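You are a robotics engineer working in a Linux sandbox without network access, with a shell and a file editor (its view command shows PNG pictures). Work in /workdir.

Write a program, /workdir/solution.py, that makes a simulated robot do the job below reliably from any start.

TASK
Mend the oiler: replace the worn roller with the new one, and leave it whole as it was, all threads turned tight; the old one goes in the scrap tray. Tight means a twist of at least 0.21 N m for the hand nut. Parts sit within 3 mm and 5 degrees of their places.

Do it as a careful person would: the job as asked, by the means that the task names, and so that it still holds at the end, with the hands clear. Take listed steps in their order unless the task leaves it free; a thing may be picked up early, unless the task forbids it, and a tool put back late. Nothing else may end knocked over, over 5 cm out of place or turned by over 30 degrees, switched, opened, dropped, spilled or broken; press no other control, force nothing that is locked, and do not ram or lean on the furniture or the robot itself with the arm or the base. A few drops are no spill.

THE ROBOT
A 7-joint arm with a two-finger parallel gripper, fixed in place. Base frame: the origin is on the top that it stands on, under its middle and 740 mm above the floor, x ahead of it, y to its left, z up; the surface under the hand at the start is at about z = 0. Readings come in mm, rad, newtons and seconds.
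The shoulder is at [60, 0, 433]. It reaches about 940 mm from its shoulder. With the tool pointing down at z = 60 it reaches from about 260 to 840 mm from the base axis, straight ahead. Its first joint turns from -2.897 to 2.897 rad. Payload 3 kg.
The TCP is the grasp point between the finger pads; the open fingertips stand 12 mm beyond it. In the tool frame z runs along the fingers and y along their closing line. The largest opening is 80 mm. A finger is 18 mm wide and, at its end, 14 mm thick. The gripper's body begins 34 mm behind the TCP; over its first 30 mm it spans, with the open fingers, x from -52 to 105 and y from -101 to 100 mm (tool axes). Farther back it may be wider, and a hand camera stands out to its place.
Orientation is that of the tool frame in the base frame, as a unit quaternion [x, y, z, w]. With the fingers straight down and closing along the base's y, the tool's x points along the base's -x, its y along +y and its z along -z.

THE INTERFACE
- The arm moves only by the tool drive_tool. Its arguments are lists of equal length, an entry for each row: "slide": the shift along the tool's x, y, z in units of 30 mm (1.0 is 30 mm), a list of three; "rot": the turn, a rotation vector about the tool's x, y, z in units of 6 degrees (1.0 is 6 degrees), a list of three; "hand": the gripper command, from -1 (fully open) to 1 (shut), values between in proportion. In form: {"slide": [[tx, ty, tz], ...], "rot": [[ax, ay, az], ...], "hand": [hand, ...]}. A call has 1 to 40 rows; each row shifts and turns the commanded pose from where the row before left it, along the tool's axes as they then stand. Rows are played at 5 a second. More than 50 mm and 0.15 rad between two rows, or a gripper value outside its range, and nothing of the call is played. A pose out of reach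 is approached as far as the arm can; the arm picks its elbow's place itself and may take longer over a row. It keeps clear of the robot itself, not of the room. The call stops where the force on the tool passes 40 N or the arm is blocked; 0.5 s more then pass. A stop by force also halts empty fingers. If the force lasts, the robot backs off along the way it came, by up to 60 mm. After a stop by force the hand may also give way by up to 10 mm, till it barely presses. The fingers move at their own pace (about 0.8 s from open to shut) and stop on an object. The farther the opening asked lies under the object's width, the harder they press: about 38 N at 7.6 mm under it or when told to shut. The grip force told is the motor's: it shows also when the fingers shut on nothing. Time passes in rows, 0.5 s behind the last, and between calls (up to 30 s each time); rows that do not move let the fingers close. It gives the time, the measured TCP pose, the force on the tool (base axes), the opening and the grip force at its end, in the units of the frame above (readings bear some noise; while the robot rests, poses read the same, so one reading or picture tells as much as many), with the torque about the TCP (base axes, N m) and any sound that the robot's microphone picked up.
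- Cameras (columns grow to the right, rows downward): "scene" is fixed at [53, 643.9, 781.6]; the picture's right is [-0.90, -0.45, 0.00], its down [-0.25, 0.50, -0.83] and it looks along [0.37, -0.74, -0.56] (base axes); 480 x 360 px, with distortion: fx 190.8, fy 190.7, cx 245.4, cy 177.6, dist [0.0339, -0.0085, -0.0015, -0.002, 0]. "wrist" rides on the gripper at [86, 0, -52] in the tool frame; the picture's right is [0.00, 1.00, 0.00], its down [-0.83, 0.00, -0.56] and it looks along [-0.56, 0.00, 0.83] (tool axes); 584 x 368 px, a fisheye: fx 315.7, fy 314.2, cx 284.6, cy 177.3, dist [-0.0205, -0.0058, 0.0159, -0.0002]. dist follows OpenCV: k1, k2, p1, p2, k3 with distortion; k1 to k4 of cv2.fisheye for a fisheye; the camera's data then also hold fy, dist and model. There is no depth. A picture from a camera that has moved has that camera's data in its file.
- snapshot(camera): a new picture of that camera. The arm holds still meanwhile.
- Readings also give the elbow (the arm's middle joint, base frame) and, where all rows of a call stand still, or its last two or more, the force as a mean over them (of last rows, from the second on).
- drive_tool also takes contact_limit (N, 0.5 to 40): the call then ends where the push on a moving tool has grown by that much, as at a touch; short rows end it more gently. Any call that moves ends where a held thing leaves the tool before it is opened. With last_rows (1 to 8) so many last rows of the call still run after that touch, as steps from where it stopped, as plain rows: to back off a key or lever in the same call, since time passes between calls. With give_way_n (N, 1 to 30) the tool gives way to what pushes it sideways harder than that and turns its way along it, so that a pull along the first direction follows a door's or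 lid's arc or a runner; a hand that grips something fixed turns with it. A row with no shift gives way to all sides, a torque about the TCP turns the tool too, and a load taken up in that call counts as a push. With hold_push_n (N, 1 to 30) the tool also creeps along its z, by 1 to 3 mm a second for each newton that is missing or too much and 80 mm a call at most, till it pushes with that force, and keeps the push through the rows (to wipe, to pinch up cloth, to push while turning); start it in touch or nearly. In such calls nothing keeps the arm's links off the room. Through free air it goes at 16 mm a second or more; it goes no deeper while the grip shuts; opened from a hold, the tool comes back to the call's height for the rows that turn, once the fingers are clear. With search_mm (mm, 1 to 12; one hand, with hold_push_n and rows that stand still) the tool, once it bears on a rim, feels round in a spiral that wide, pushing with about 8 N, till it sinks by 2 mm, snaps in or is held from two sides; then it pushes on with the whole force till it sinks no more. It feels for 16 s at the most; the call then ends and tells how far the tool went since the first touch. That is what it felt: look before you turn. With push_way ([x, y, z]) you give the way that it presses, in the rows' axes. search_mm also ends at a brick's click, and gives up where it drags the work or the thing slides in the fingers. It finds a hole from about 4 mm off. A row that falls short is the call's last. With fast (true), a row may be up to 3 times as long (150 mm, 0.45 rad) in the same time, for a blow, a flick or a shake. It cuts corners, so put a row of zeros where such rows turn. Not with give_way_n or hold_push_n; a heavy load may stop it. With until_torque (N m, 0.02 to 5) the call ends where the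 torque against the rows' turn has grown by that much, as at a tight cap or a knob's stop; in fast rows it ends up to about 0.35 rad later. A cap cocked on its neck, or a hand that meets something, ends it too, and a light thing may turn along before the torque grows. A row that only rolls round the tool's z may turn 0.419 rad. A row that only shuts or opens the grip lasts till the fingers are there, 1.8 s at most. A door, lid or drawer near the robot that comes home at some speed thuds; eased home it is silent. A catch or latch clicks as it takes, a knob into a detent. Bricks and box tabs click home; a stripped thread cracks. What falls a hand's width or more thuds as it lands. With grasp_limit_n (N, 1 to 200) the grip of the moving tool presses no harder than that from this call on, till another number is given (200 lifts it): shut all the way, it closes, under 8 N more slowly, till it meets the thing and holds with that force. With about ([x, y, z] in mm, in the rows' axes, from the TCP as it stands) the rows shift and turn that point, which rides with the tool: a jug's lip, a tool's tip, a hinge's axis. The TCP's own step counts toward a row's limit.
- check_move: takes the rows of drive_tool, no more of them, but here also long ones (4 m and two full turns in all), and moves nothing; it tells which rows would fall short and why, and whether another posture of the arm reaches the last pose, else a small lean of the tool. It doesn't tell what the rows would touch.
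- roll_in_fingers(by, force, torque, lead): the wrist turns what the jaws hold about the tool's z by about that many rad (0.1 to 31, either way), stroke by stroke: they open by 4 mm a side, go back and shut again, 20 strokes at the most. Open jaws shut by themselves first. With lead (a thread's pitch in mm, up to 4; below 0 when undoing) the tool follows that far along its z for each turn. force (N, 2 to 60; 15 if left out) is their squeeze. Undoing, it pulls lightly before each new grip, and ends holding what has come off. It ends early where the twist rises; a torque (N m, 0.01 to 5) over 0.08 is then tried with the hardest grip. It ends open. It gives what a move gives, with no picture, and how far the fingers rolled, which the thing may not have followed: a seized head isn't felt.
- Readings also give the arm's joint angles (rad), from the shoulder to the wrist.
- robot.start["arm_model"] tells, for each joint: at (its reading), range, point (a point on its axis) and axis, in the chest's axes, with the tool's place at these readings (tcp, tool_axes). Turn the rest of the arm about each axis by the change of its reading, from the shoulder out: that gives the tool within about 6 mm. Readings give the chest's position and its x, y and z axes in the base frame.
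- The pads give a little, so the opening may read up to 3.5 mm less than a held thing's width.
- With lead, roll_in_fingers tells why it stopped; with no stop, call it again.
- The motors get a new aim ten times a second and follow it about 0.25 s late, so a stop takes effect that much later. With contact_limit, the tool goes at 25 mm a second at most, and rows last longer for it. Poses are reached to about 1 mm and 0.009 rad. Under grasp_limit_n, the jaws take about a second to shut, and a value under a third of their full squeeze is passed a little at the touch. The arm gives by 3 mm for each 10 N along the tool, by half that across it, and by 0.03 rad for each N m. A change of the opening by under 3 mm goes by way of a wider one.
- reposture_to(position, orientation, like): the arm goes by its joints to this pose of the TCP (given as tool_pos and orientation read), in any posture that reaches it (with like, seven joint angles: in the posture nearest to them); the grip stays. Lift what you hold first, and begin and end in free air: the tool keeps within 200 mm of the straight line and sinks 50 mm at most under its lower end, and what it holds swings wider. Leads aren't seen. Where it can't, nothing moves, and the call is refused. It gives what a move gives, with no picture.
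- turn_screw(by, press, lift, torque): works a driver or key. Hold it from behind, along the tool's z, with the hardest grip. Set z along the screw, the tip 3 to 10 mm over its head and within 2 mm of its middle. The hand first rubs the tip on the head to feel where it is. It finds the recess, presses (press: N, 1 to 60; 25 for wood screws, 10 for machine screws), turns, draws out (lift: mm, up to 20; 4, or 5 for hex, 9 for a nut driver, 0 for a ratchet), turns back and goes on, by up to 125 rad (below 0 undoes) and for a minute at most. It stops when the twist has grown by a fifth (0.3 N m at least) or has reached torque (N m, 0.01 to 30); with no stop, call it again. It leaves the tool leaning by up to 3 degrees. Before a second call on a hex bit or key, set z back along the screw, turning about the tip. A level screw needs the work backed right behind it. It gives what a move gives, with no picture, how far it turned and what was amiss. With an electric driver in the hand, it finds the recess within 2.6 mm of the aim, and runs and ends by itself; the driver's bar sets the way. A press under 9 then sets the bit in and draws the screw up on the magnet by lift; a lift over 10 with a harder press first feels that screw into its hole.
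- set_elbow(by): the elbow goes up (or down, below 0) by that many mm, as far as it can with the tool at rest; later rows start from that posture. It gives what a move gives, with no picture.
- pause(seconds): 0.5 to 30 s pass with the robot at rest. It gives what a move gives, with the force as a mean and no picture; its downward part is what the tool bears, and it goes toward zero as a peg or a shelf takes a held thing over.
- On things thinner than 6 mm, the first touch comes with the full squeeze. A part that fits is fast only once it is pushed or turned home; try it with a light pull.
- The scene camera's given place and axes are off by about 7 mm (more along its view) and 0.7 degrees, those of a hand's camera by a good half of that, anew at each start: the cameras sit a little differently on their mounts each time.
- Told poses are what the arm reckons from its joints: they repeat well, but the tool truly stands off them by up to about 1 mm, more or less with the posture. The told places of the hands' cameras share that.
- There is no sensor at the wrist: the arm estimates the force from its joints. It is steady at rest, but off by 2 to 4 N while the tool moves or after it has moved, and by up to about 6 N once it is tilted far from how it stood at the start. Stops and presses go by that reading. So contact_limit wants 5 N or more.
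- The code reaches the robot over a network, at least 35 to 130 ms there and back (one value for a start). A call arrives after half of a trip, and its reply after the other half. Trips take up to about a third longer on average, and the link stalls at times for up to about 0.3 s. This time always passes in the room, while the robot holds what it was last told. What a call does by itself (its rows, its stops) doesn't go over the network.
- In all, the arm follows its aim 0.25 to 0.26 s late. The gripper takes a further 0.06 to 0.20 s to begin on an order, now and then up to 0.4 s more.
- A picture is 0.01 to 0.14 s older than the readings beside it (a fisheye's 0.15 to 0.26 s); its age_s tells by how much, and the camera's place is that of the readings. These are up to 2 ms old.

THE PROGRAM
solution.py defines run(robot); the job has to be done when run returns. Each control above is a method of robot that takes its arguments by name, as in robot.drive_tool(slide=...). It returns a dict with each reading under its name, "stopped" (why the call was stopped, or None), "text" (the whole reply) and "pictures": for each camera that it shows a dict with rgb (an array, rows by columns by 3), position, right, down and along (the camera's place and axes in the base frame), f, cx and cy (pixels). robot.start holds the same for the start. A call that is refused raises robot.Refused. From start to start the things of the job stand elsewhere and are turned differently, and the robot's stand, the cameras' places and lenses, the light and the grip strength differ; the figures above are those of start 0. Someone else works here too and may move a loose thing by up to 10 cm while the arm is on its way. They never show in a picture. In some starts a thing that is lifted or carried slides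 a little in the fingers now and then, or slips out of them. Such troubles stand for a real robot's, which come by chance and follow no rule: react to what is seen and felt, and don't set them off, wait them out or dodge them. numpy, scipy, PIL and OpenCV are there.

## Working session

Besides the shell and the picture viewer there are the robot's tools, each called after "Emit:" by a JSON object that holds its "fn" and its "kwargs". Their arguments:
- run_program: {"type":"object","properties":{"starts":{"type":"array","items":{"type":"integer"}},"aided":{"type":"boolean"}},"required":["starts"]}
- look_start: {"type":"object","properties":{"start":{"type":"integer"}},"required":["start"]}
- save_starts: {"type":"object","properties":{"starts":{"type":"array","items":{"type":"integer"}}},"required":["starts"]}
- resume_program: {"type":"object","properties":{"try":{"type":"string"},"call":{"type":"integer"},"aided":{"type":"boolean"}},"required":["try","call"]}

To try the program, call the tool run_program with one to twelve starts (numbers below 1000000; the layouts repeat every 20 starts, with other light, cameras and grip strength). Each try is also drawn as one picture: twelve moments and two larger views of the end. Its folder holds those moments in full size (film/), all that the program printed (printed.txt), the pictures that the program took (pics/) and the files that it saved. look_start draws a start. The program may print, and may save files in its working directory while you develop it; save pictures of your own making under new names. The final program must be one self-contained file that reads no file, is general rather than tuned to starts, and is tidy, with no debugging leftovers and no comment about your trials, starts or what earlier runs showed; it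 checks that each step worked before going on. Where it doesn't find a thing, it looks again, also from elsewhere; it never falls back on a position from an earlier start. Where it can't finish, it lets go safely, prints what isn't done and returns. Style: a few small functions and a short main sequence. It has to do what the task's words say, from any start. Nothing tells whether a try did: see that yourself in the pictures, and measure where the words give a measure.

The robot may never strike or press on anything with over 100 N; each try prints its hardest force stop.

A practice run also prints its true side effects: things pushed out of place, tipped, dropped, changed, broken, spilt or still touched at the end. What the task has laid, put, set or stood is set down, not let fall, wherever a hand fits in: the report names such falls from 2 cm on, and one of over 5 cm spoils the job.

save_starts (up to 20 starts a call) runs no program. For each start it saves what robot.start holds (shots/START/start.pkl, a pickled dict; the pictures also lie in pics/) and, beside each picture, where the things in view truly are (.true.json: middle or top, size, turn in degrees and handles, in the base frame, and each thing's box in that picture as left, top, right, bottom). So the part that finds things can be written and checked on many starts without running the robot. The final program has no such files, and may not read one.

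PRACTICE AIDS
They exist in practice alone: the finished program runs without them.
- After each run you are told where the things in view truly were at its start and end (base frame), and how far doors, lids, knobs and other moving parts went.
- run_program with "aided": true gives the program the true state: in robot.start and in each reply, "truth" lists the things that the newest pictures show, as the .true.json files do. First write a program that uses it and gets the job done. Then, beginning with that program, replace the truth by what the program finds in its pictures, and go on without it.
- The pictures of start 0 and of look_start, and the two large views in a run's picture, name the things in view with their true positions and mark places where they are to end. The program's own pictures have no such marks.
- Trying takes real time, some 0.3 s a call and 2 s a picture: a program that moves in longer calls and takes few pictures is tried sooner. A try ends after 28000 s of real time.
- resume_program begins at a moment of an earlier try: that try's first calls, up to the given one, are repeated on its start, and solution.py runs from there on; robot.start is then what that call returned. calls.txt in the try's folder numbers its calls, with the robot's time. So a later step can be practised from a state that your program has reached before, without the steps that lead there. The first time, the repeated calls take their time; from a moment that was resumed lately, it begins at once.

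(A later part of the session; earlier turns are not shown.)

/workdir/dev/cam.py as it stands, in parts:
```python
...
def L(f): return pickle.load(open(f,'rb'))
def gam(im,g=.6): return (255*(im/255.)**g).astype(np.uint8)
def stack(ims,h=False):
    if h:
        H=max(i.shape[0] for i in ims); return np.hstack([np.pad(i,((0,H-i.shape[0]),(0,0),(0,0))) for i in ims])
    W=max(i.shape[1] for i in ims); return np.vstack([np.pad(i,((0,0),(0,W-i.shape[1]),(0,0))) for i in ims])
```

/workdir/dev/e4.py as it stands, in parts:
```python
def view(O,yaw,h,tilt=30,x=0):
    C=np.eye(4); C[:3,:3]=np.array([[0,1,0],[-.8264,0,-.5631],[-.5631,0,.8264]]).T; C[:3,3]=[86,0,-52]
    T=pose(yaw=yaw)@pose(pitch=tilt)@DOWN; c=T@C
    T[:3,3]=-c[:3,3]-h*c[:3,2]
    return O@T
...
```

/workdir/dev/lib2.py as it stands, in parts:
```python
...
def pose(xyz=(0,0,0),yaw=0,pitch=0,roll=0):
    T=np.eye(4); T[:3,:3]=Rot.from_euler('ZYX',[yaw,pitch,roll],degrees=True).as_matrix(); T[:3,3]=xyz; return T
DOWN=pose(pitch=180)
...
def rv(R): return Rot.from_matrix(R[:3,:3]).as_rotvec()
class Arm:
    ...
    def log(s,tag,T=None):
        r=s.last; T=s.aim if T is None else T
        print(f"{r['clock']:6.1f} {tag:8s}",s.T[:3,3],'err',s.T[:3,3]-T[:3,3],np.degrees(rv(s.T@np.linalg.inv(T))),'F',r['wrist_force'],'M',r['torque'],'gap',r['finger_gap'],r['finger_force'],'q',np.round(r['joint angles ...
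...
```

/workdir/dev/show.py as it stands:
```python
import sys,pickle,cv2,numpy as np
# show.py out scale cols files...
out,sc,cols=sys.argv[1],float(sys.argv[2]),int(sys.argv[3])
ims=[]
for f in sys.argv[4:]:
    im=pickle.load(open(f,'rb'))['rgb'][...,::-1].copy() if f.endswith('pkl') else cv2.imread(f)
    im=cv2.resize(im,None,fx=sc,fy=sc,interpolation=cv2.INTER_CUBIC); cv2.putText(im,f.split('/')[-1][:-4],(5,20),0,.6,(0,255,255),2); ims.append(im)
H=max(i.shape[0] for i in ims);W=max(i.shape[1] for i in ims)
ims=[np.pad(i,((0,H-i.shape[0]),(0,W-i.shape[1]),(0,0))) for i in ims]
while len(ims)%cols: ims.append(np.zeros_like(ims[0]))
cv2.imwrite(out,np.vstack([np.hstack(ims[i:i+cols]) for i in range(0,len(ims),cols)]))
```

```bash
cd /workdir; D=$(ls -d runs/*|tail -1); cat $D/printed.txt | cut -c1-330; ls $D
```

```text
 230.7 go       [629.6 144.8 190.6] err [ 0.2  0.  -0.2] [-0.  0.  0.] F [0.3, 0.2, -1.0] M [0.06, 0.08, -0.14] gap 27.1 38.1 q [-0.62  0.76  0.9   2.02 -0.85  0.8  -3.35]  
 237.3 go       [450.4 -54.9 185.5] err [0.4 0.1 1.5] [0.11 0.   0.34] F [-0.1, -0.4, 0.0] M [0.07, -0.03, -0.17] gap 27.1 39.2 q [-0.43  0.12  0.26  2.74 -0.1   0.29 -0.08]  
 238.7 go       [449.7 -55.8  20.8] err [-0.3 -0.8  0.8] [0.11 0.11 0.34] F [-0.3, -0.9, 1.8] M [0.27, 0.05, -0.05] gap 27.1 38.4 q [-0.16  0.71 -0.05  2.54 -0.33 -0.11  0.13]  
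 240.3 go       [450.9 -55.2  14.1] err [ 0.9 -0.2  5.1] [ 0.11  0.11 -0.11] F [-0.3, 1.1, 0.2] M [-0.1, 0.01, 0.0] gap 27.1 38.5 q [-0.15  0.74 -0.05  2.52 -0.32 -0.12  0.13] stopped in row 4: the force on the tool changed by as much a 
 241.4 grip     [450.3 -54.9  14.1] err [-0.6  0.3  0. ] [-0. -0.  0.] F [-0.4, 0.4, -0.3] M [0.01, -0.09, -0.09] gap 60.1 0.0 q [-0.15  0.74 -0.05  2.52 -0.32 -0.12  0.13]  
 243.8 go       [450.2 -54.6 198.7] err [ 0.2  0.4 -0.3] [ 0.11  0.11 -0.11] F [-1.0, 0.6, -0.6] M [0.1, 0.09, 0.01] gap 60.1 0.0 q [-0.47  0.07  0.32  2.74 -0.06  0.33 -0.09]  
 246.3 go       [549.1 145.2 198.8] err [-0.9  0.2 -0.2] [-0.    0.11  0.34] F [-1.1, 0.4, 0.2] M [-0.03, -0.28, -0.09] gap 60.1 0.1 q [-0.1   0.33  0.36  2.35 -0.24  0.49  0.46]  
 248.1 go       [549. 146. 139.] err [-1.  1.  0.] [-0.11  0.11  0.34] F [-1.4, 0.4, 0.3] M [0.02, -0.4, -0.04] gap 60.1 0.0 q [-0.03  0.48  0.27  2.32 -0.35  0.37  0.53]  
 249.4 grip     [549.2 145.6 139. ] err [-0.8  0.6  0. ] [-0.    0.11  0.34] F [-0.1, -1.3, 1.1] M [0.01, -0.23, -0.02] gap 29.8 39.0 q [-0.03  0.48  0.27  2.32 -0.35  0.37  0.53]  
 251.7 go       [548.3 145.3 178.5] err [-1.7  0.3 -0.5] [-0.11  0.23  0.34] F [0.0, 0.4, -4.7] M [0.07, 0.05, -0.15] gap 29.8 39.0 q [-0.07  0.38  0.33  2.35 -0.28  0.45  0.48]  
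 253.0 go       [548.9  16.  187. ] err [-1.1  1.   0. ] [-0.    0.11  0.34] F [0.5, 0.8, -2.9] M [0.08, 0.08, -0.2] gap 29.8 38.9 q [-0.29  0.31  0.3   2.43 -0.21  0.43  0.18]  
 254.5 go       [549.   15.   46.9] err [-1.   0.  -0.1] [-0.11  0.11  0.34] F [-1.3, 0.2, -3.0] M [-0.04, -0.17, -0.06] gap 29.8 38.9 q [-0.14  0.7   0.1   2.29 -0.42  0.17  0.34]  
 256.2 go       [549.4  15.8  37. ] err [-0.6  0.8  5. ] [-0.    0.11  0.34] F [0.4, 0.8, -2.6] M [0.27, 0.02, 0.18] gap 29.8 39.4 q [-0.13  0.74  0.09  2.27 -0.42  0.15  0.35] stopped in row 5: the force on the tool changed by as much a 
 258.0 grip     [549.7  15.8  37.1] err [0.3 0.  0.1] [-0.  0.  0.] F [0.7, 0.6, 0.8] M [0.1, 0.01, -0.02] gap 79.8 0.0 q [-0.13  0.74  0.09  2.27 -0.42  0.15  0.35]  
 259.4 go       [548.6  15.1 196.4] err [-1.4  0.1 -0.6] [ 0.   -0.23 -0.23] F [-0.5, -0.2, -1.0] M [0.1, -0.22, -0.08] gap 79.8 0.1 q [-0.32  0.28  0.33  2.43 -0.21  0.44  0.19]  
 260.9 go       [584.9 144.9 180.9] err [-0.92 -0.1  -0.6 ] [-0.2  -0.09 -0.3 ] F [-0.4, 0.0, 1.0] M [-0.07, -0.3, -0.24] gap 79.8 0.0 q [-0.11  0.67  0.38  1.79 -0.11  1.23  0.33]  
 264.0 go       [550.3 181.1 181.2] err [ 0.3   0.28 -0.3 ] [-0.25 -0.1  -0.06] F [1.1, -1.5, 0.9] M [0.24, 0.17, 0.07] gap 79.8 0.1 q [ 0.01  0.53  0.48  2.08 -0.84  1.05 -0.49]  
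 267.7 go       [549.9 145.9 173.2] err [-0.1  0.9  0.2] [ 0.23  0.   -0.23] F [-0.1, 1.4, 0.5] M [0.14, 0.14, -0.14] gap 79.8 0.2 q [-0.12  0.4   0.37  2.34 -0.33  0.44  0.53]  
 268.8 grip     [550.  145.7 173.1] err [0.  0.7 0.1] [ 0.23  0.   -0.11] F [0.2, 1.5, 0.5] M [0.07, -0.04, -0.14] gap 59.6 0.0 q [-0.12  0.4   0.37  2.34 -0.33  0.44  0.52]  
 269.8 go       [550.  144.9 103.4] err [ 0.  -0.1  0.4] [ 0.   -0.34 -0.11] F [-0.9, 0.4, 0.8] M [-0.13, -0.15, -0.12] gap 59.6 0.0 q [-0.02  0.58  0.24  2.29 -0.45  0.31  0.61]  
 271.1 go       [550.2 145.4  83. ] err [0.2 0.4 0. ] [ 0.   -0.34 -0.11] F [0.2, 1.1, 1.7] M [-0.01, -0.05, -0.19] gap 59.6 0.0 q [-0.01  0.64  0.22  2.26 -0.5   0.28  0.65]  
 272.6 grip     [550.2 145.   83.1] err [0.2 0.  0.1] [ 0.23 -0.34 -0.11] F [-0.4, 0.7, 1.0] M [0.08, -0.21, -0.04] gap 39.5 39.2 q [-0.01  0.64  0.22  2.26 -0.5   0.28  0.65]  
 276.1 go       [549.7 144.9 153. ] err [-0.3 -0.1  0. ] [ 0.11 -0.34 -0.11] F [-0.6, 0.2, -5.6] M [0.17, 0.04, -0.11] gap 39.5 38.3 q [-0.1   0.46  0.34  2.33 -0.39  0.4   0.57]  
 278.7 go       [749.8  35.4 165.8] err [-0.2  0.4  0.8] [ 0.11 -0.34 -0.11] F [0.1, -0.3, -4.1] M [0.28, -0.17, -0.12] gap 39.5 38.3 q [-0.22  0.82  0.32  1.61 -0.33  0.77  0.24]  
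 280.7 go       [750.6  34.3  34.8] err [ 0.6 -0.7 -0.2] [ 0.11 -0.34 -0.11] F [-0.8, 0.5, -3.2] M [0.01, -0.21, -0.21] gap 39.5 38.8 q [-0.16  1.1   0.24  1.46 -0.37  0.63  0.25]  
 282.4 go       [750.   34.4  25.2] err [ 0.  -0.6  5.2] [ 0.11 -0.34 -0.11] F [0.1, 0.2, -3.5] M [0.02, -0.16, 0.14] gap 39.5 39.1 q [-0.16  1.12  0.24  1.44 -0.37  0.62  0.25] stopped in row 5: the force on the tool changed by as much a 
 283.6 grip     [750.2  34.4  25.3] err [0.2 0.  0.1] [ 0. -0.  0.] F [0.6, 0.8, 1.3] M [0.03, 0.2, -0.07] gap 79.4 0.0 q [-0.16  1.12  0.24  1.44 -0.37  0.62  0.25]  
 284.8 go       [750.3  35.4 104.5] err [ 0.3  0.4 -0.5] [-0.23  0.11 -0.11] F [0.3, 1.1, 1.4] M [0.13, 0.04, -0.14] gap 79.4 0.2 q [-0.18  0.94  0.26  1.55 -0.34  0.7   0.24]  
 285.9 go       [750.3  35.  185. ] err [0.3 0.  0. ] [-0.23  0.   -0.11] F [0.5, 1.3, 0.6] M [0.02, -0.06, 0.15] gap 79.4 0.1 q [-0.2   0.78  0.3   1.61 -0.29  0.8   0.22]  
 287.6 go       [586.9 145.8 182. ] err [1.08 0.8  0.5 ] [-0.44  0.02  0.12] F [0.5, -1.8, 0.7] M [0.37, -0.13, -0.24] gap 79.4 0.0 q [-0.13  0.69  0.41  1.78 -0.14  1.24  0.34]  
 288.7 go       [662.7 145.3 158.8] err [1.19 0.3  0.  ] [0.03 0.19 0.11] F [-0.1, -1.5, 1.3] M [0.22, -0.1, -0.22] gap 79.4 0.1 q [-0.05  1.    0.36  1.27 -0.16  1.51  0.3 ]  
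 290.6 go       [617.2 145.6 163.9] err [ 1.2   0.6  -0.07] [-0.02  0.13  0.23] F [0.9, -0.3, -0.1] M [0.18, 0.05, -0.14] gap 79.4 0.0 q [ 0.01  0.52  0.2   2.2  -0.47  0.29  0.62]  
 294.6 go       [551.7 181.8 181.7] err [1.7  0.98 0.2 ] [-0.08  0.12  0.14] F [0.4, 0.7, 1.0] M [0.2, 0.2, -0.1] gap 79.4 0.1 q [ 0.    0.54  0.5   2.08 -0.85  1.06 -0.5 ]  
 296.9 go       [620.7 111.  173.8] err [0.7  0.65 0.71] [-0.34  0.14  0.12] F [0.2, -0.1, 0.5] M [0.01, -0.04, -0.08] gap 79.4 0.0 q [-0.88  0.86  0.94  2.15 -0.32  0.49 -1.4 ]  
 298.0 go       [621.  110.6 253.2] err [1.   0.25 0.11] [-0.41  0.26 -0.02] F [0.7, 0.1, -1.8] M [0.13, 0.17, -0.12] gap 79.4 0.1 q [-1.02  0.74  1.12  2.18 -0.24  0.62 -1.39]  
 302.2 go       [411.2 254.8 132.4] err [ 0.35  0.82 -0.01] [-0.18  0.18 -0.19] F [0.8, 0.1, 0.7] M [0.01, -0.06, -0.1] gap 79.4 0.1 q [ 0.02  0.57  0.52  2.23 -0.14  0.92  0.45]  
 305.7 go       [380.3 241.  137.7] err [0.94 0.4  0.52] [0.04 0.09 0.13] F [1.5, 1.7, -0.8] M [0.18, 0.15, 0.07] gap 79.4 0.1 q [-0.01  0.38  0.57  2.57 -0.9   0.47 -0.39]  
 306.8 go       [380.7 240.8 216.9] err [ 1.34  0.2  -0.28] [ 0.11  0.16 -0.03] F [1.7, -0.8, 1.7] M [0.29, 0.12, -0.01] gap 79.4 0.1 q [-0.18  0.07  0.83  2.66 -0.4   0.55 -0.77]  
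 309.8 go       [101.7 277.8 244.4] err [ 57.2  277.8  -55.75] [  21.1     0.55 -176.01] F [0.4, 1.4, 0.3] M [0.12, -0.22, -0.16] gap 79.4 0.1 q [ 0.65 -0.7   1.13  3.03  0.95  0.71 -2.35]  
clock: 309.8
tool_pos: [101.7, 277.8, 244.4]
orientation: [0.999, 0.024, 0.032, -0.001]
wrist_force: [0.4, 1.4, 0.3]
torque: [0.12, -0.22, -0.16]
finger_gap: 79.4
finger_force: 0.1
joint angles: [0.651, -0.703, 1.127, 3.033, 0.951, 0.707, -2.346]
elbow: [-126.1, -48.0, 697.0]
out of reach, approached as far as the arm can: row 12 (row 12: the arm would meet the robot's body; short by 23.0 mm and 0.122 rad)
joints allow a turn about the tool's z of: [0.0, -1.222]
chest position: [-0.1, 0.2, 432.9]
chest axes: [[1.0, 0.0, 0.0], [0.0, 1.0, 0.0], [0.0, 0.0, 1.0]]
Traceback (most recent call last):
  File "solution.py", line 93, in run
    a.travel(view(pose((230,0,50)),0,400,-10)); a.snap('base')
    ~~~~~~~~^^^^^^^^^^^^^^^^^^^^^^^^^^^^^^^^^^
  File "solution.py", line 46, in go
    if bad and 'contact_limit' not in kw: print(r['text']); raise RuntimeError('stopped')
                                                            ^^^^^^^^^^^^^^^^^^^^^^^^^^^^^
RuntimeError: stopped
00bar.pkl
01bar.pkl
02bar.pkl
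03bar.pkl
04bar.pkl
05bar.pkl
06open.pkl
07open.pkl
08pr.pkl
09pr.pkl
10pr.pkl
11pr.pkl
12pr.pkl
13pr.pkl
14open2.pkl
15open2.pkl
16open2.pkl
17open2.pkl
18open2.pkl
19new.pkl
20new.pkl
calls.txt
film
film.png
pics
printed.txt
solution.py
```

```bash
cd /workdir; D=runs/006_start7; python3 dev/show.py pics/a.png 1.1 3 $D/0[0-9]*.pkl $D/1[0-1]*.pkl;  python3 dev/show.py pics/b.png 1.1 3 $D/1[2-9]*.pkl $D/20*.pkl
```

```text
(no output)
```

View /workdir/pics/a.png

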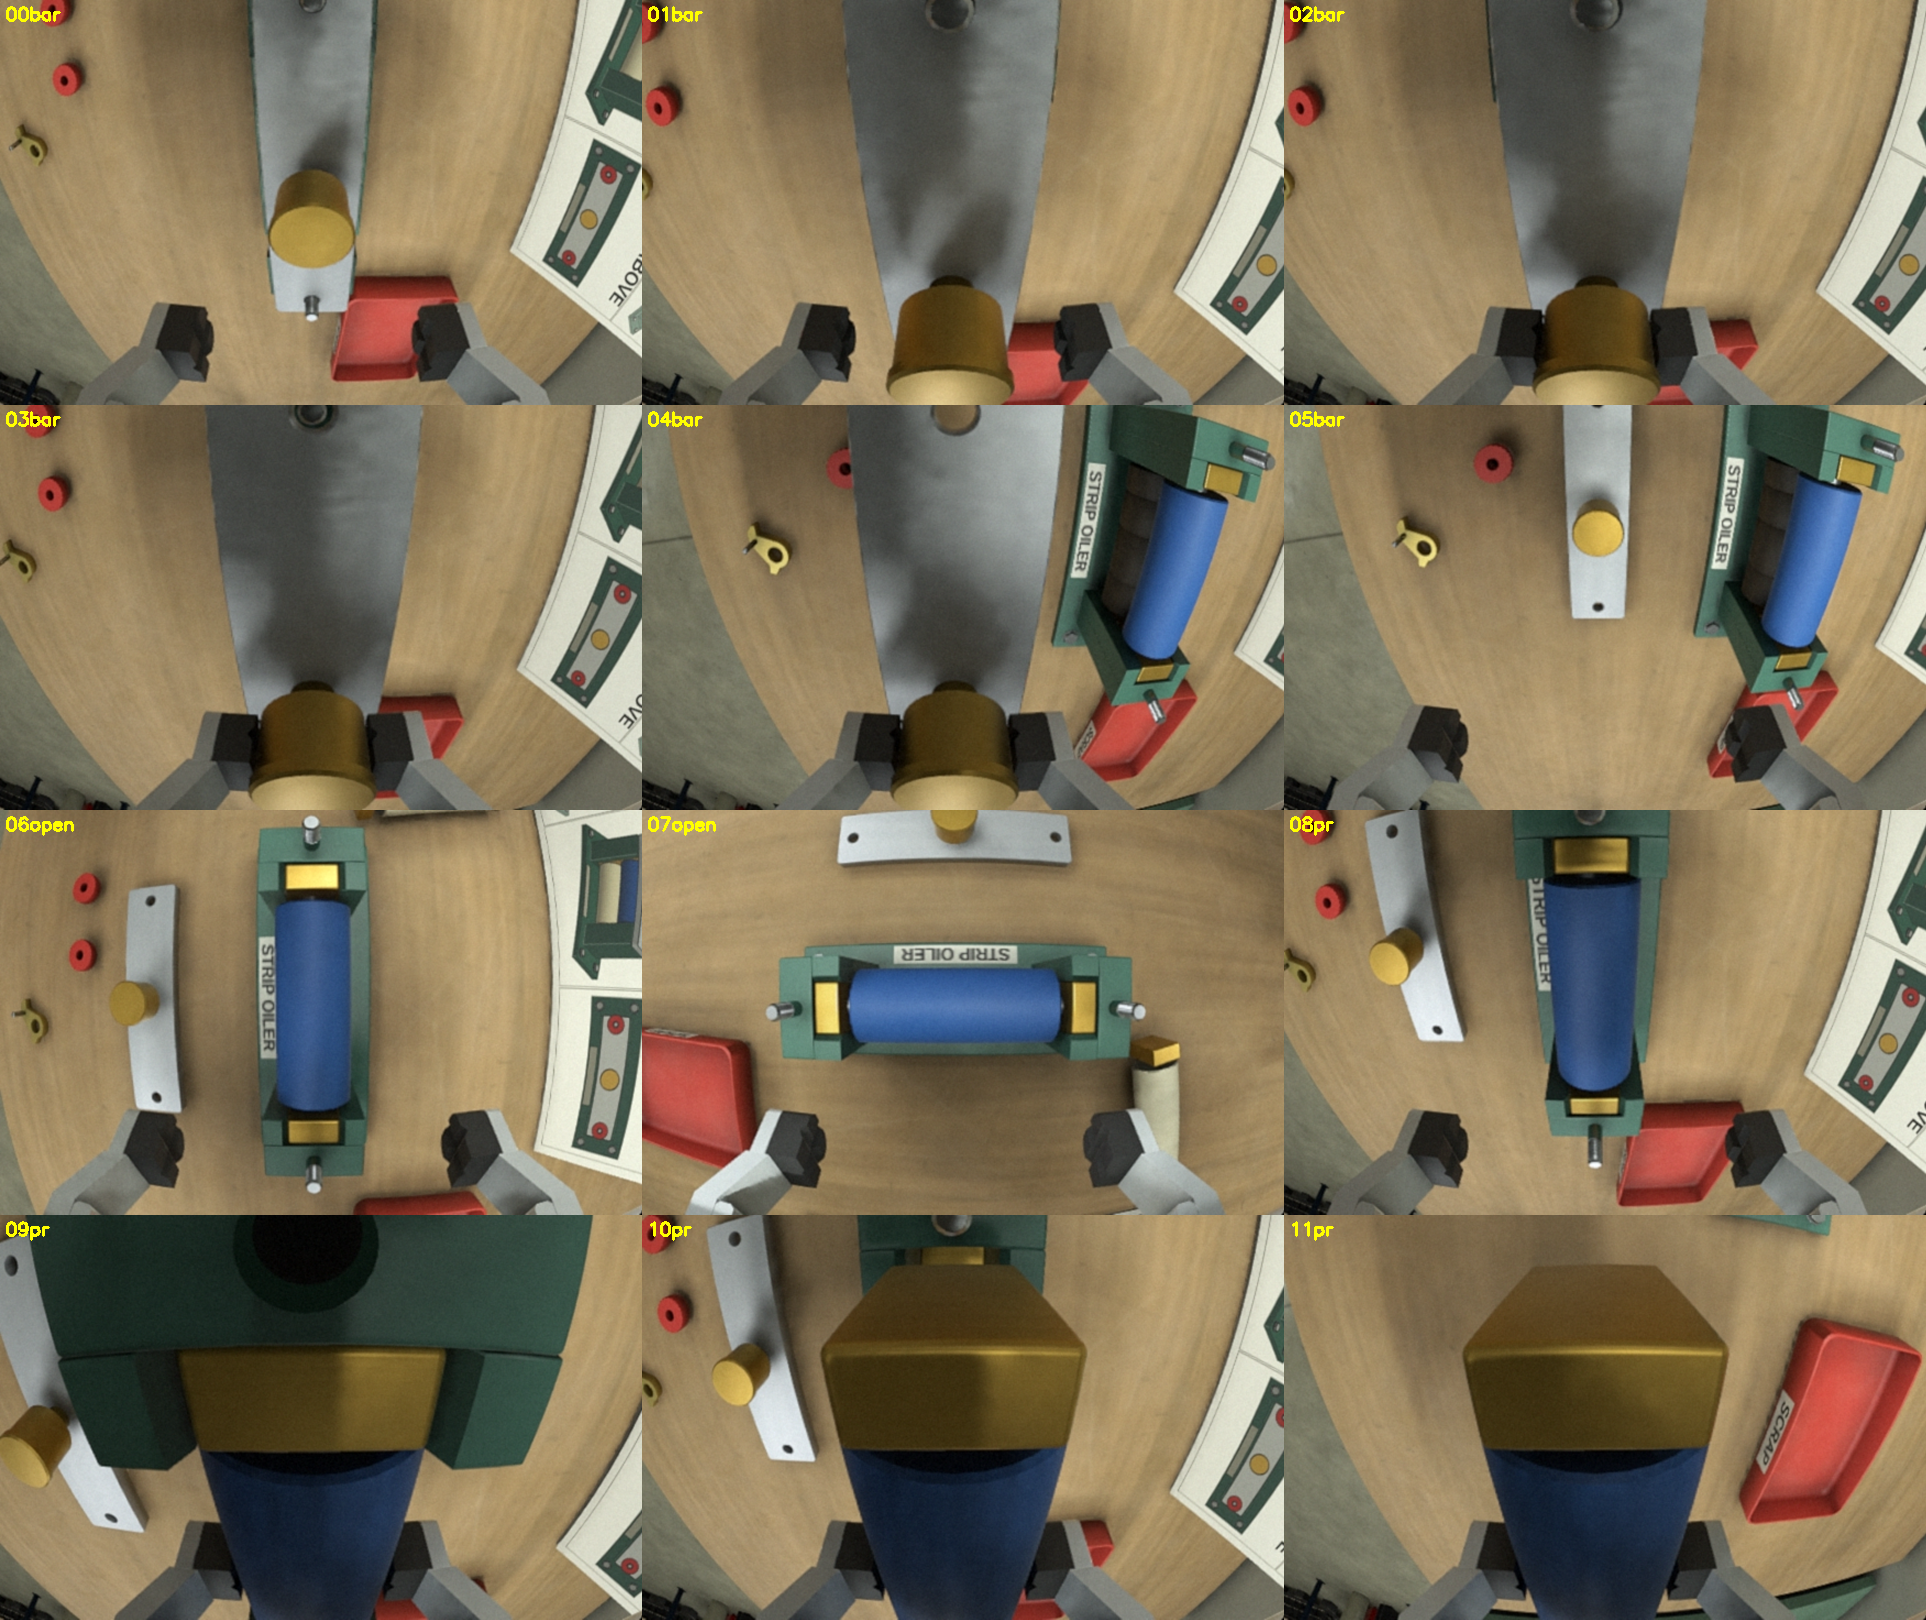

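View /workdir/pics/b.png

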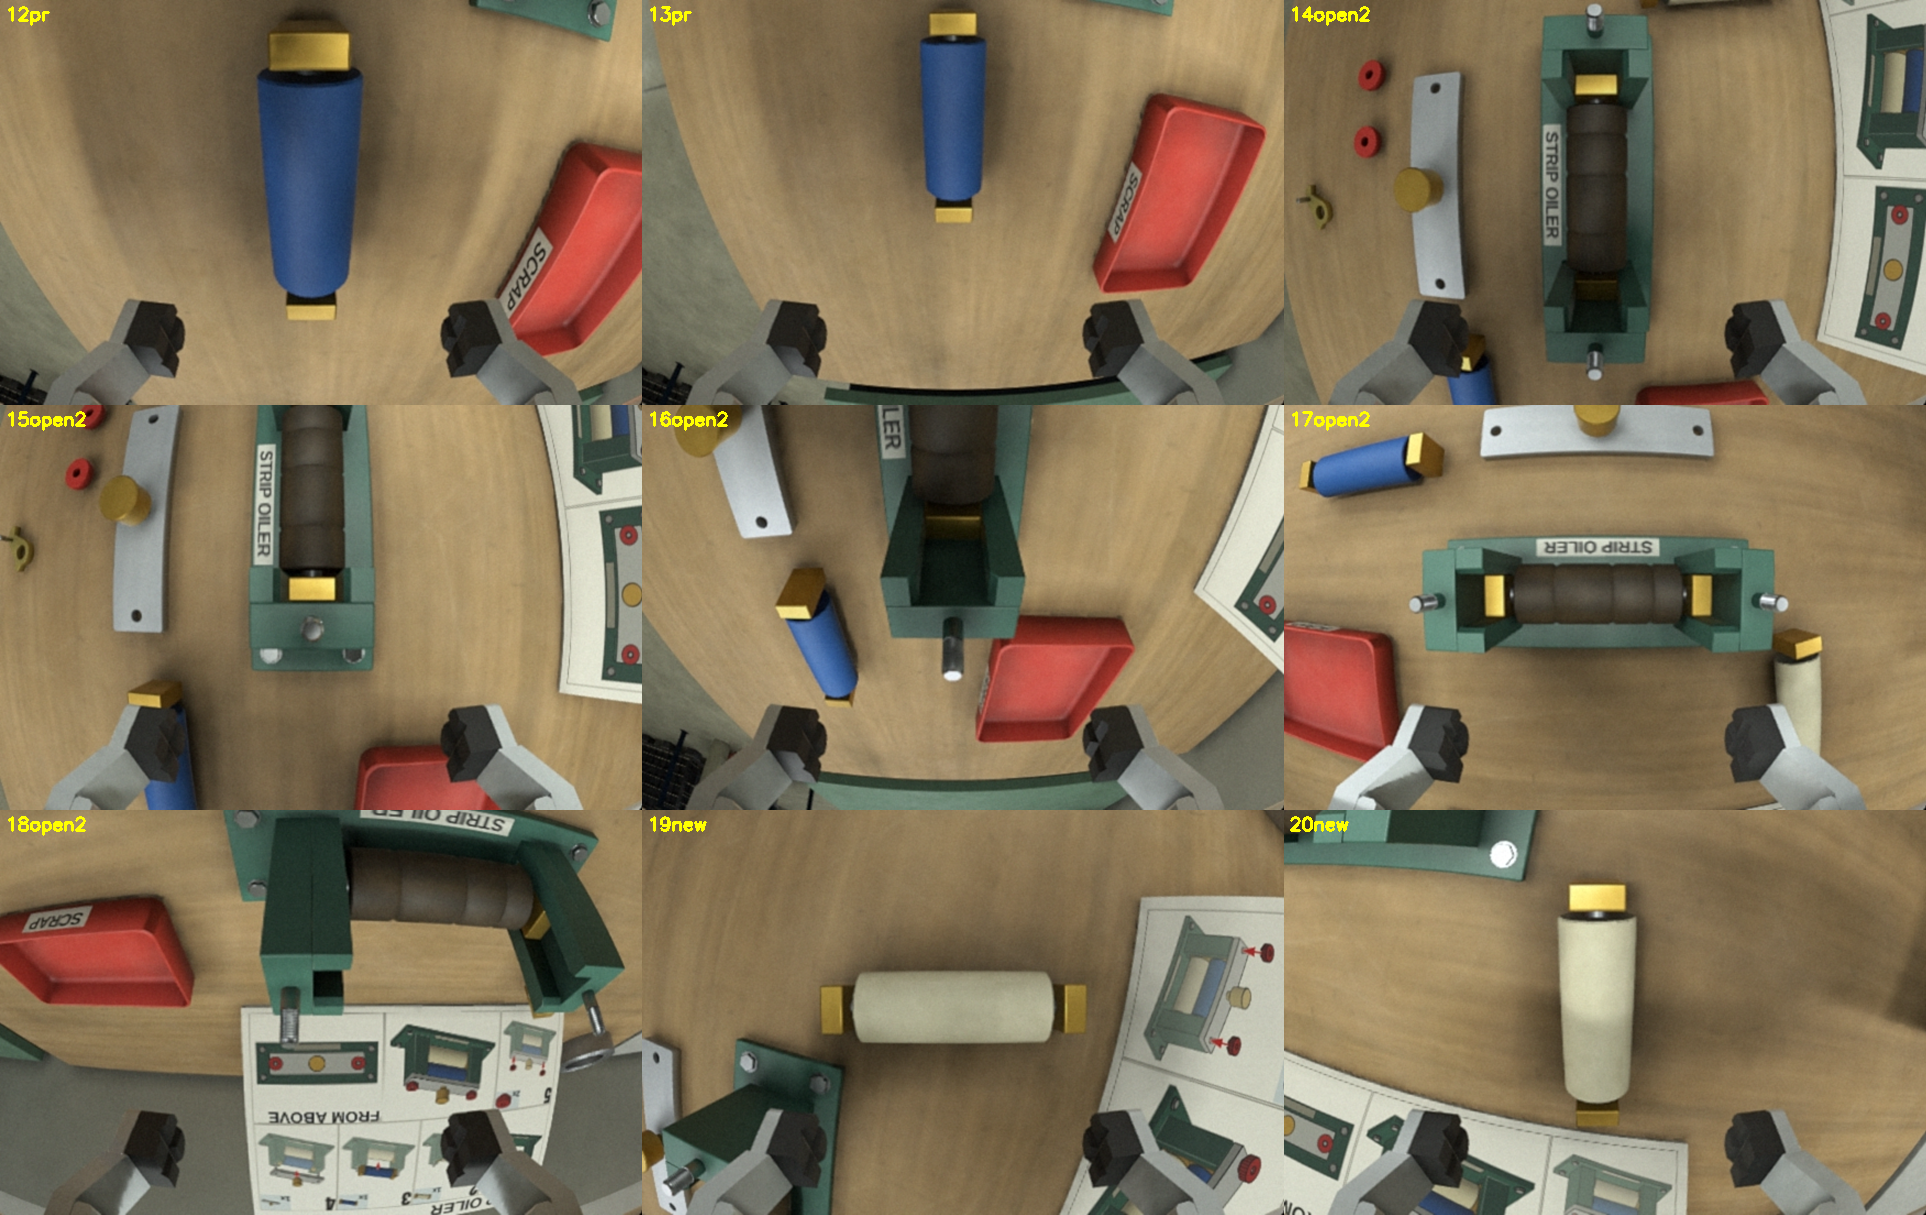

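```bash
cd /workdir/dev; cat > fit0.py <<'E'
import numpy as np, cv2, pickle
from scipy.spatial.transform import Rotation as Rot
from scipy.optimize import least_squares
from lib2 import pose,DOWN,up,rv
from cam import L,stack,gam
inv=np.linalg.inv
def small(x):
    T=np.eye(4); T[:3,3]=x[:3]; T[:3,:3]=Rot.from_rotvec(np.radians(x[3:])).as_matrix(); return T
def big(T): return np.r_[T[:3,3],np.degrees(rv(T))]
def ap(T,P): return np.asarray(P,float)@T[:3,:3].T+T[:3,3]
class View:
    def __init__(s,pic):
        s.pic=pic; s.rgb=pic['rgb']; s.told=np.eye(4); s.told[:3,3]=pic['position']
        s.told[:3,:3]=Rot.from_matrix(np.array([pic['right'],pic['down'],pic['along']]).T).as_matrix()
        s.log=np.log(cv2.GaussianBlur(s.rgb.astype(np.float32),(0,0),.8)+25)
    def px(s,q):
        k=s.pic['dist']; r=np.hypot(q[...,0],q[...,1])+1e-9; t=np.arctan2(r,q[...,2]); t2=t*t
        g=t*(1+t2*(k[0]+t2*(k[1]+t2*(k[2]+t2*k[3]))))/r
        return q[...,:2]*g[...,None]*[s.pic['f'],s.pic['fy']]+[s.pic['cx'],s.pic['cy']]
def box(c,size): return (np.array(c,float),np.array(size)/2,None)
def rod(c,d,l,axis=2): h=np.full(3,d/2); h[axis]=l/2; return (np.array(c,float),h,axis)
E3=np.eye(3)
def edges(solid,eye,gap):
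    c,h,k=solid; out=[]
    def line(mid,k):
        t=np.linspace(-1,1,max(3,int(2*h[k]/gap))+2)[1:-1,None]*h[k]
        out.append(np.c_[mid+t*E3[k],np.tile(E3[k],(len(t),1))])
    if k is None:
        for k in range(3):
            for a in(-1,1):
                for b in(-1,1): line(c+h*(a*E3[k-1]+b*E3[k-2]),k)
    else:
        r=h[k-1]; ring=lambda a: np.multiply.outer(np.cos(a),E3[k-2])+np.multiply.outer(np.sin(a),E3[k-1])
        a=np.linspace(0,2*np.pi,max(16,int(7*r/gap)),endpoint=False)
        for e in(-1,1): out.append(np.c_[c+e*h[k]*E3[k]+r*ring(a),ring(a+np.pi/2)])
        v=eye-c; d=np.hypot(v[k-2],v[k-1])
        if d>r:
            for e in(-1,1): line(c+r*ring(np.arctan2(v[k-1],v[k-2])+e*np.arccos(r/d)),k)
    return np.vstack(out)
def hidden(P,eye,solid,eps=.25):
    c,h,k=solid
    N=np.vstack([E3,-E3]); D=np.r_[h,h]
    if k is not None:
        a=np.arange(32)*np.pi/16; N=np.vstack([N,np.outer(np.cos(a),E3[k-2])+np.outer(np.sin(a),E3[k-1])]); D=np.r_[D,np.full(32,h[k-1])]
    rate=(eye-P)@N.T; t=(D-eps-(P-c)@N.T)/np.where(rate==0,1e-9,rate)
    return np.where(rate<0,t,0).max(1)<np.where(rate>=0,t,1).min(1)
def outline(model,eye,gap=3,cover=()):
    E=np.vstack([edges(s,eye,gap) for s in model])
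    for s in list(model)+list(cover): E=E[~hidden(E[:,:3],eye,s)]
    return E[:,:3],E[:,3:]
def match(view,CT,model,reach,cover=(),gap=3):
    P,t=outline(model,inv(CT)[:3,3],gap,cover)
    u=view.px(ap(CT,P)); n=(view.px(ap(CT,P+.1*t))-u)[:,::-1]*[1,-1]; n/=np.linalg.norm(n,axis=1,keepdims=True)+1e-9
    H,W=view.rgb.shape[:2]; ok=(u[:,0]>3)&(u[:,0]<W-4)&(u[:,1]>3)&(u[:,1]<H-4)
    P,u,n=P[ok],u[ok],n[ok]
    if not len(P): return P,u,n,np.zeros(0)
    s=np.arange(-reach-1,reach+1.01,.5); g=(u[:,None]+s[:,None]*n[:,None]).astype(np.float32)
    tang=(n[:,::-1]*[1,-1])[:,None].astype(np.float32)
    c=sum(cv2.remap(view.log,g+k*tang,None,cv2.INTER_LINEAR,borderMode=cv2.BORDER_REPLICATE) for k in(-1.5,0,1.5))/3
    d=c[:,2:]-c[:,:-2]; d=np.linalg.norm(d-.6*d.mean(2,keepdims=True),axis=2); s=s[1:-1]
    peak=(d[:,1:-1]>=d[:,2:])&(d[:,1:-1]>=d[:,:-2])
    score=np.minimum(d[:,1:-1],.15)*np.exp(-.5*(s[1:-1]/reach)**2*2)*peak
    i=score.argmax(1)+1; r=np.arange(len(P)); a,b,c=d[r,i-1],d[r,i],d[r,i+1]
    off=s[i]+.25*(a-c)/np.minimum(a-2*b+c,-1e-9)*peak[r,i-1]
    w=np.clip((b*peak[r,i-1]-.015)/.05,0,1)
    return P,u+off[:,None]*n,n,w
def draw(view,CT,model,sc=3,cover=(),im=None):
    if im is None: im=cv2.resize(gam(view.rgb[...,::-1],.75),None,fx=sc,fy=sc,interpolation=cv2.INTER_CUBIC)
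    P,_=outline(model,inv(CT)[:3,3],1.5,cover)
    for x,y in (view.px(ap(CT,P))+.5)*sc-.5:
        if abs(x)+abs(y)<1e4: cv2.circle(im,(int(round(x)),int(round(y))),1,(255,0,255),-1)
    return im
def calib(views,models,O,fix=np.eye(4),reaches=(14,10,6,4,3,2,2)):
    x=np.r_[big(fix),np.zeros(6)]; sig=np.array([3,3,3,.5,.5,.5,20,20,.7,.1,.1,5])
    for reach in reaches:
        ct=lambda v,x: inv(v.told@small(x[:6]))@O@small(x[6:])
        M=[match(v,ct(v,x),m,reach) for v,m in zip(views,models)]
        def res(x):
            r=np.concatenate([w*((v.px(ap(ct(v,x),P))-m)*n).sum(1) for v,(P,m,n,w) in zip(views,M)])
            k=reach/4
            return np.r_[np.sign(r)*k*np.sqrt(np.log1p((r/k)**2))/1.5,x/sig]
        x=least_squares(res,x).x
    return small(x[:6]),O@small(x[6:])
E
cat > t2.py <<'E'
from fit0 import *
import glob
FRAME=[box((0,0,5),(240,84,10))]+[box((s*74.5,0,56),(35,54,92)) for s in(-1,1)]
BAR=[box((0,0,108),(184,44,12)),rod((0,0,148.5),32,3),rod((0,0,135),30,24)]
NUTS=[rod((s*80,0,123.5),28,11) for s in(-1,1)]
fs=sorted(glob.glob('../runs/005_start7/*cal.pkl'))+['../runs/003_start7/o%d.pkl'%i for i in range(4)]
V=[View(L(f)) for f in fs]; M=[FRAME+BAR+NUTS]*len(V)
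fix,O=calib(V,M,pose((550,145,0)))
print(big(fix),big(O))
pickle.dump((fix,O),open('fix7.pkl','wb'))
for i in range(4):
    f,o=calib(V[:4][:i]+V[:4][i+1:],M,pose((550,145,0))); print(big(f),big(o))
ims=[draw(v,inv(v.told@fix)@O,m,3) for v,m in zip(V,M)]
cv2.imwrite('../pics/a.png',stack([stack([ims[1][100:650,400:1300],ims[3][100:650,400:1300]],1),stack([ims[5][100:1000,500:1200],ims[7][300:,300:1400]],1)]))
E
time python3 t2.py
```

```text
[0.32 0.61 3.5  0.3  0.1  0.1 ] [550.44 145.44   1.85   0.03  -0.19  -0.11]
[-0.16 -0.92  4.41 -0.03  0.11  0.01] [549.74 145.82   0.24   0.06   0.02  -0.01]
[ 0.42 -1.64  4.87 -0.25  0.13  0.04] [549.85 145.12   0.27   0.01   0.01   0.02]
[ 0.4  -0.52  4.09  0.04  0.23  0.05] [549.67 145.75   0.22   0.07   0.     0.03]
[0.35 0.01 3.52 0.22 0.14 0.04] [549.58 145.13   0.19   0.01  -0.    -0.04]
real	0m5.416s
user	0m9.287s
sys	0m0.249s
```

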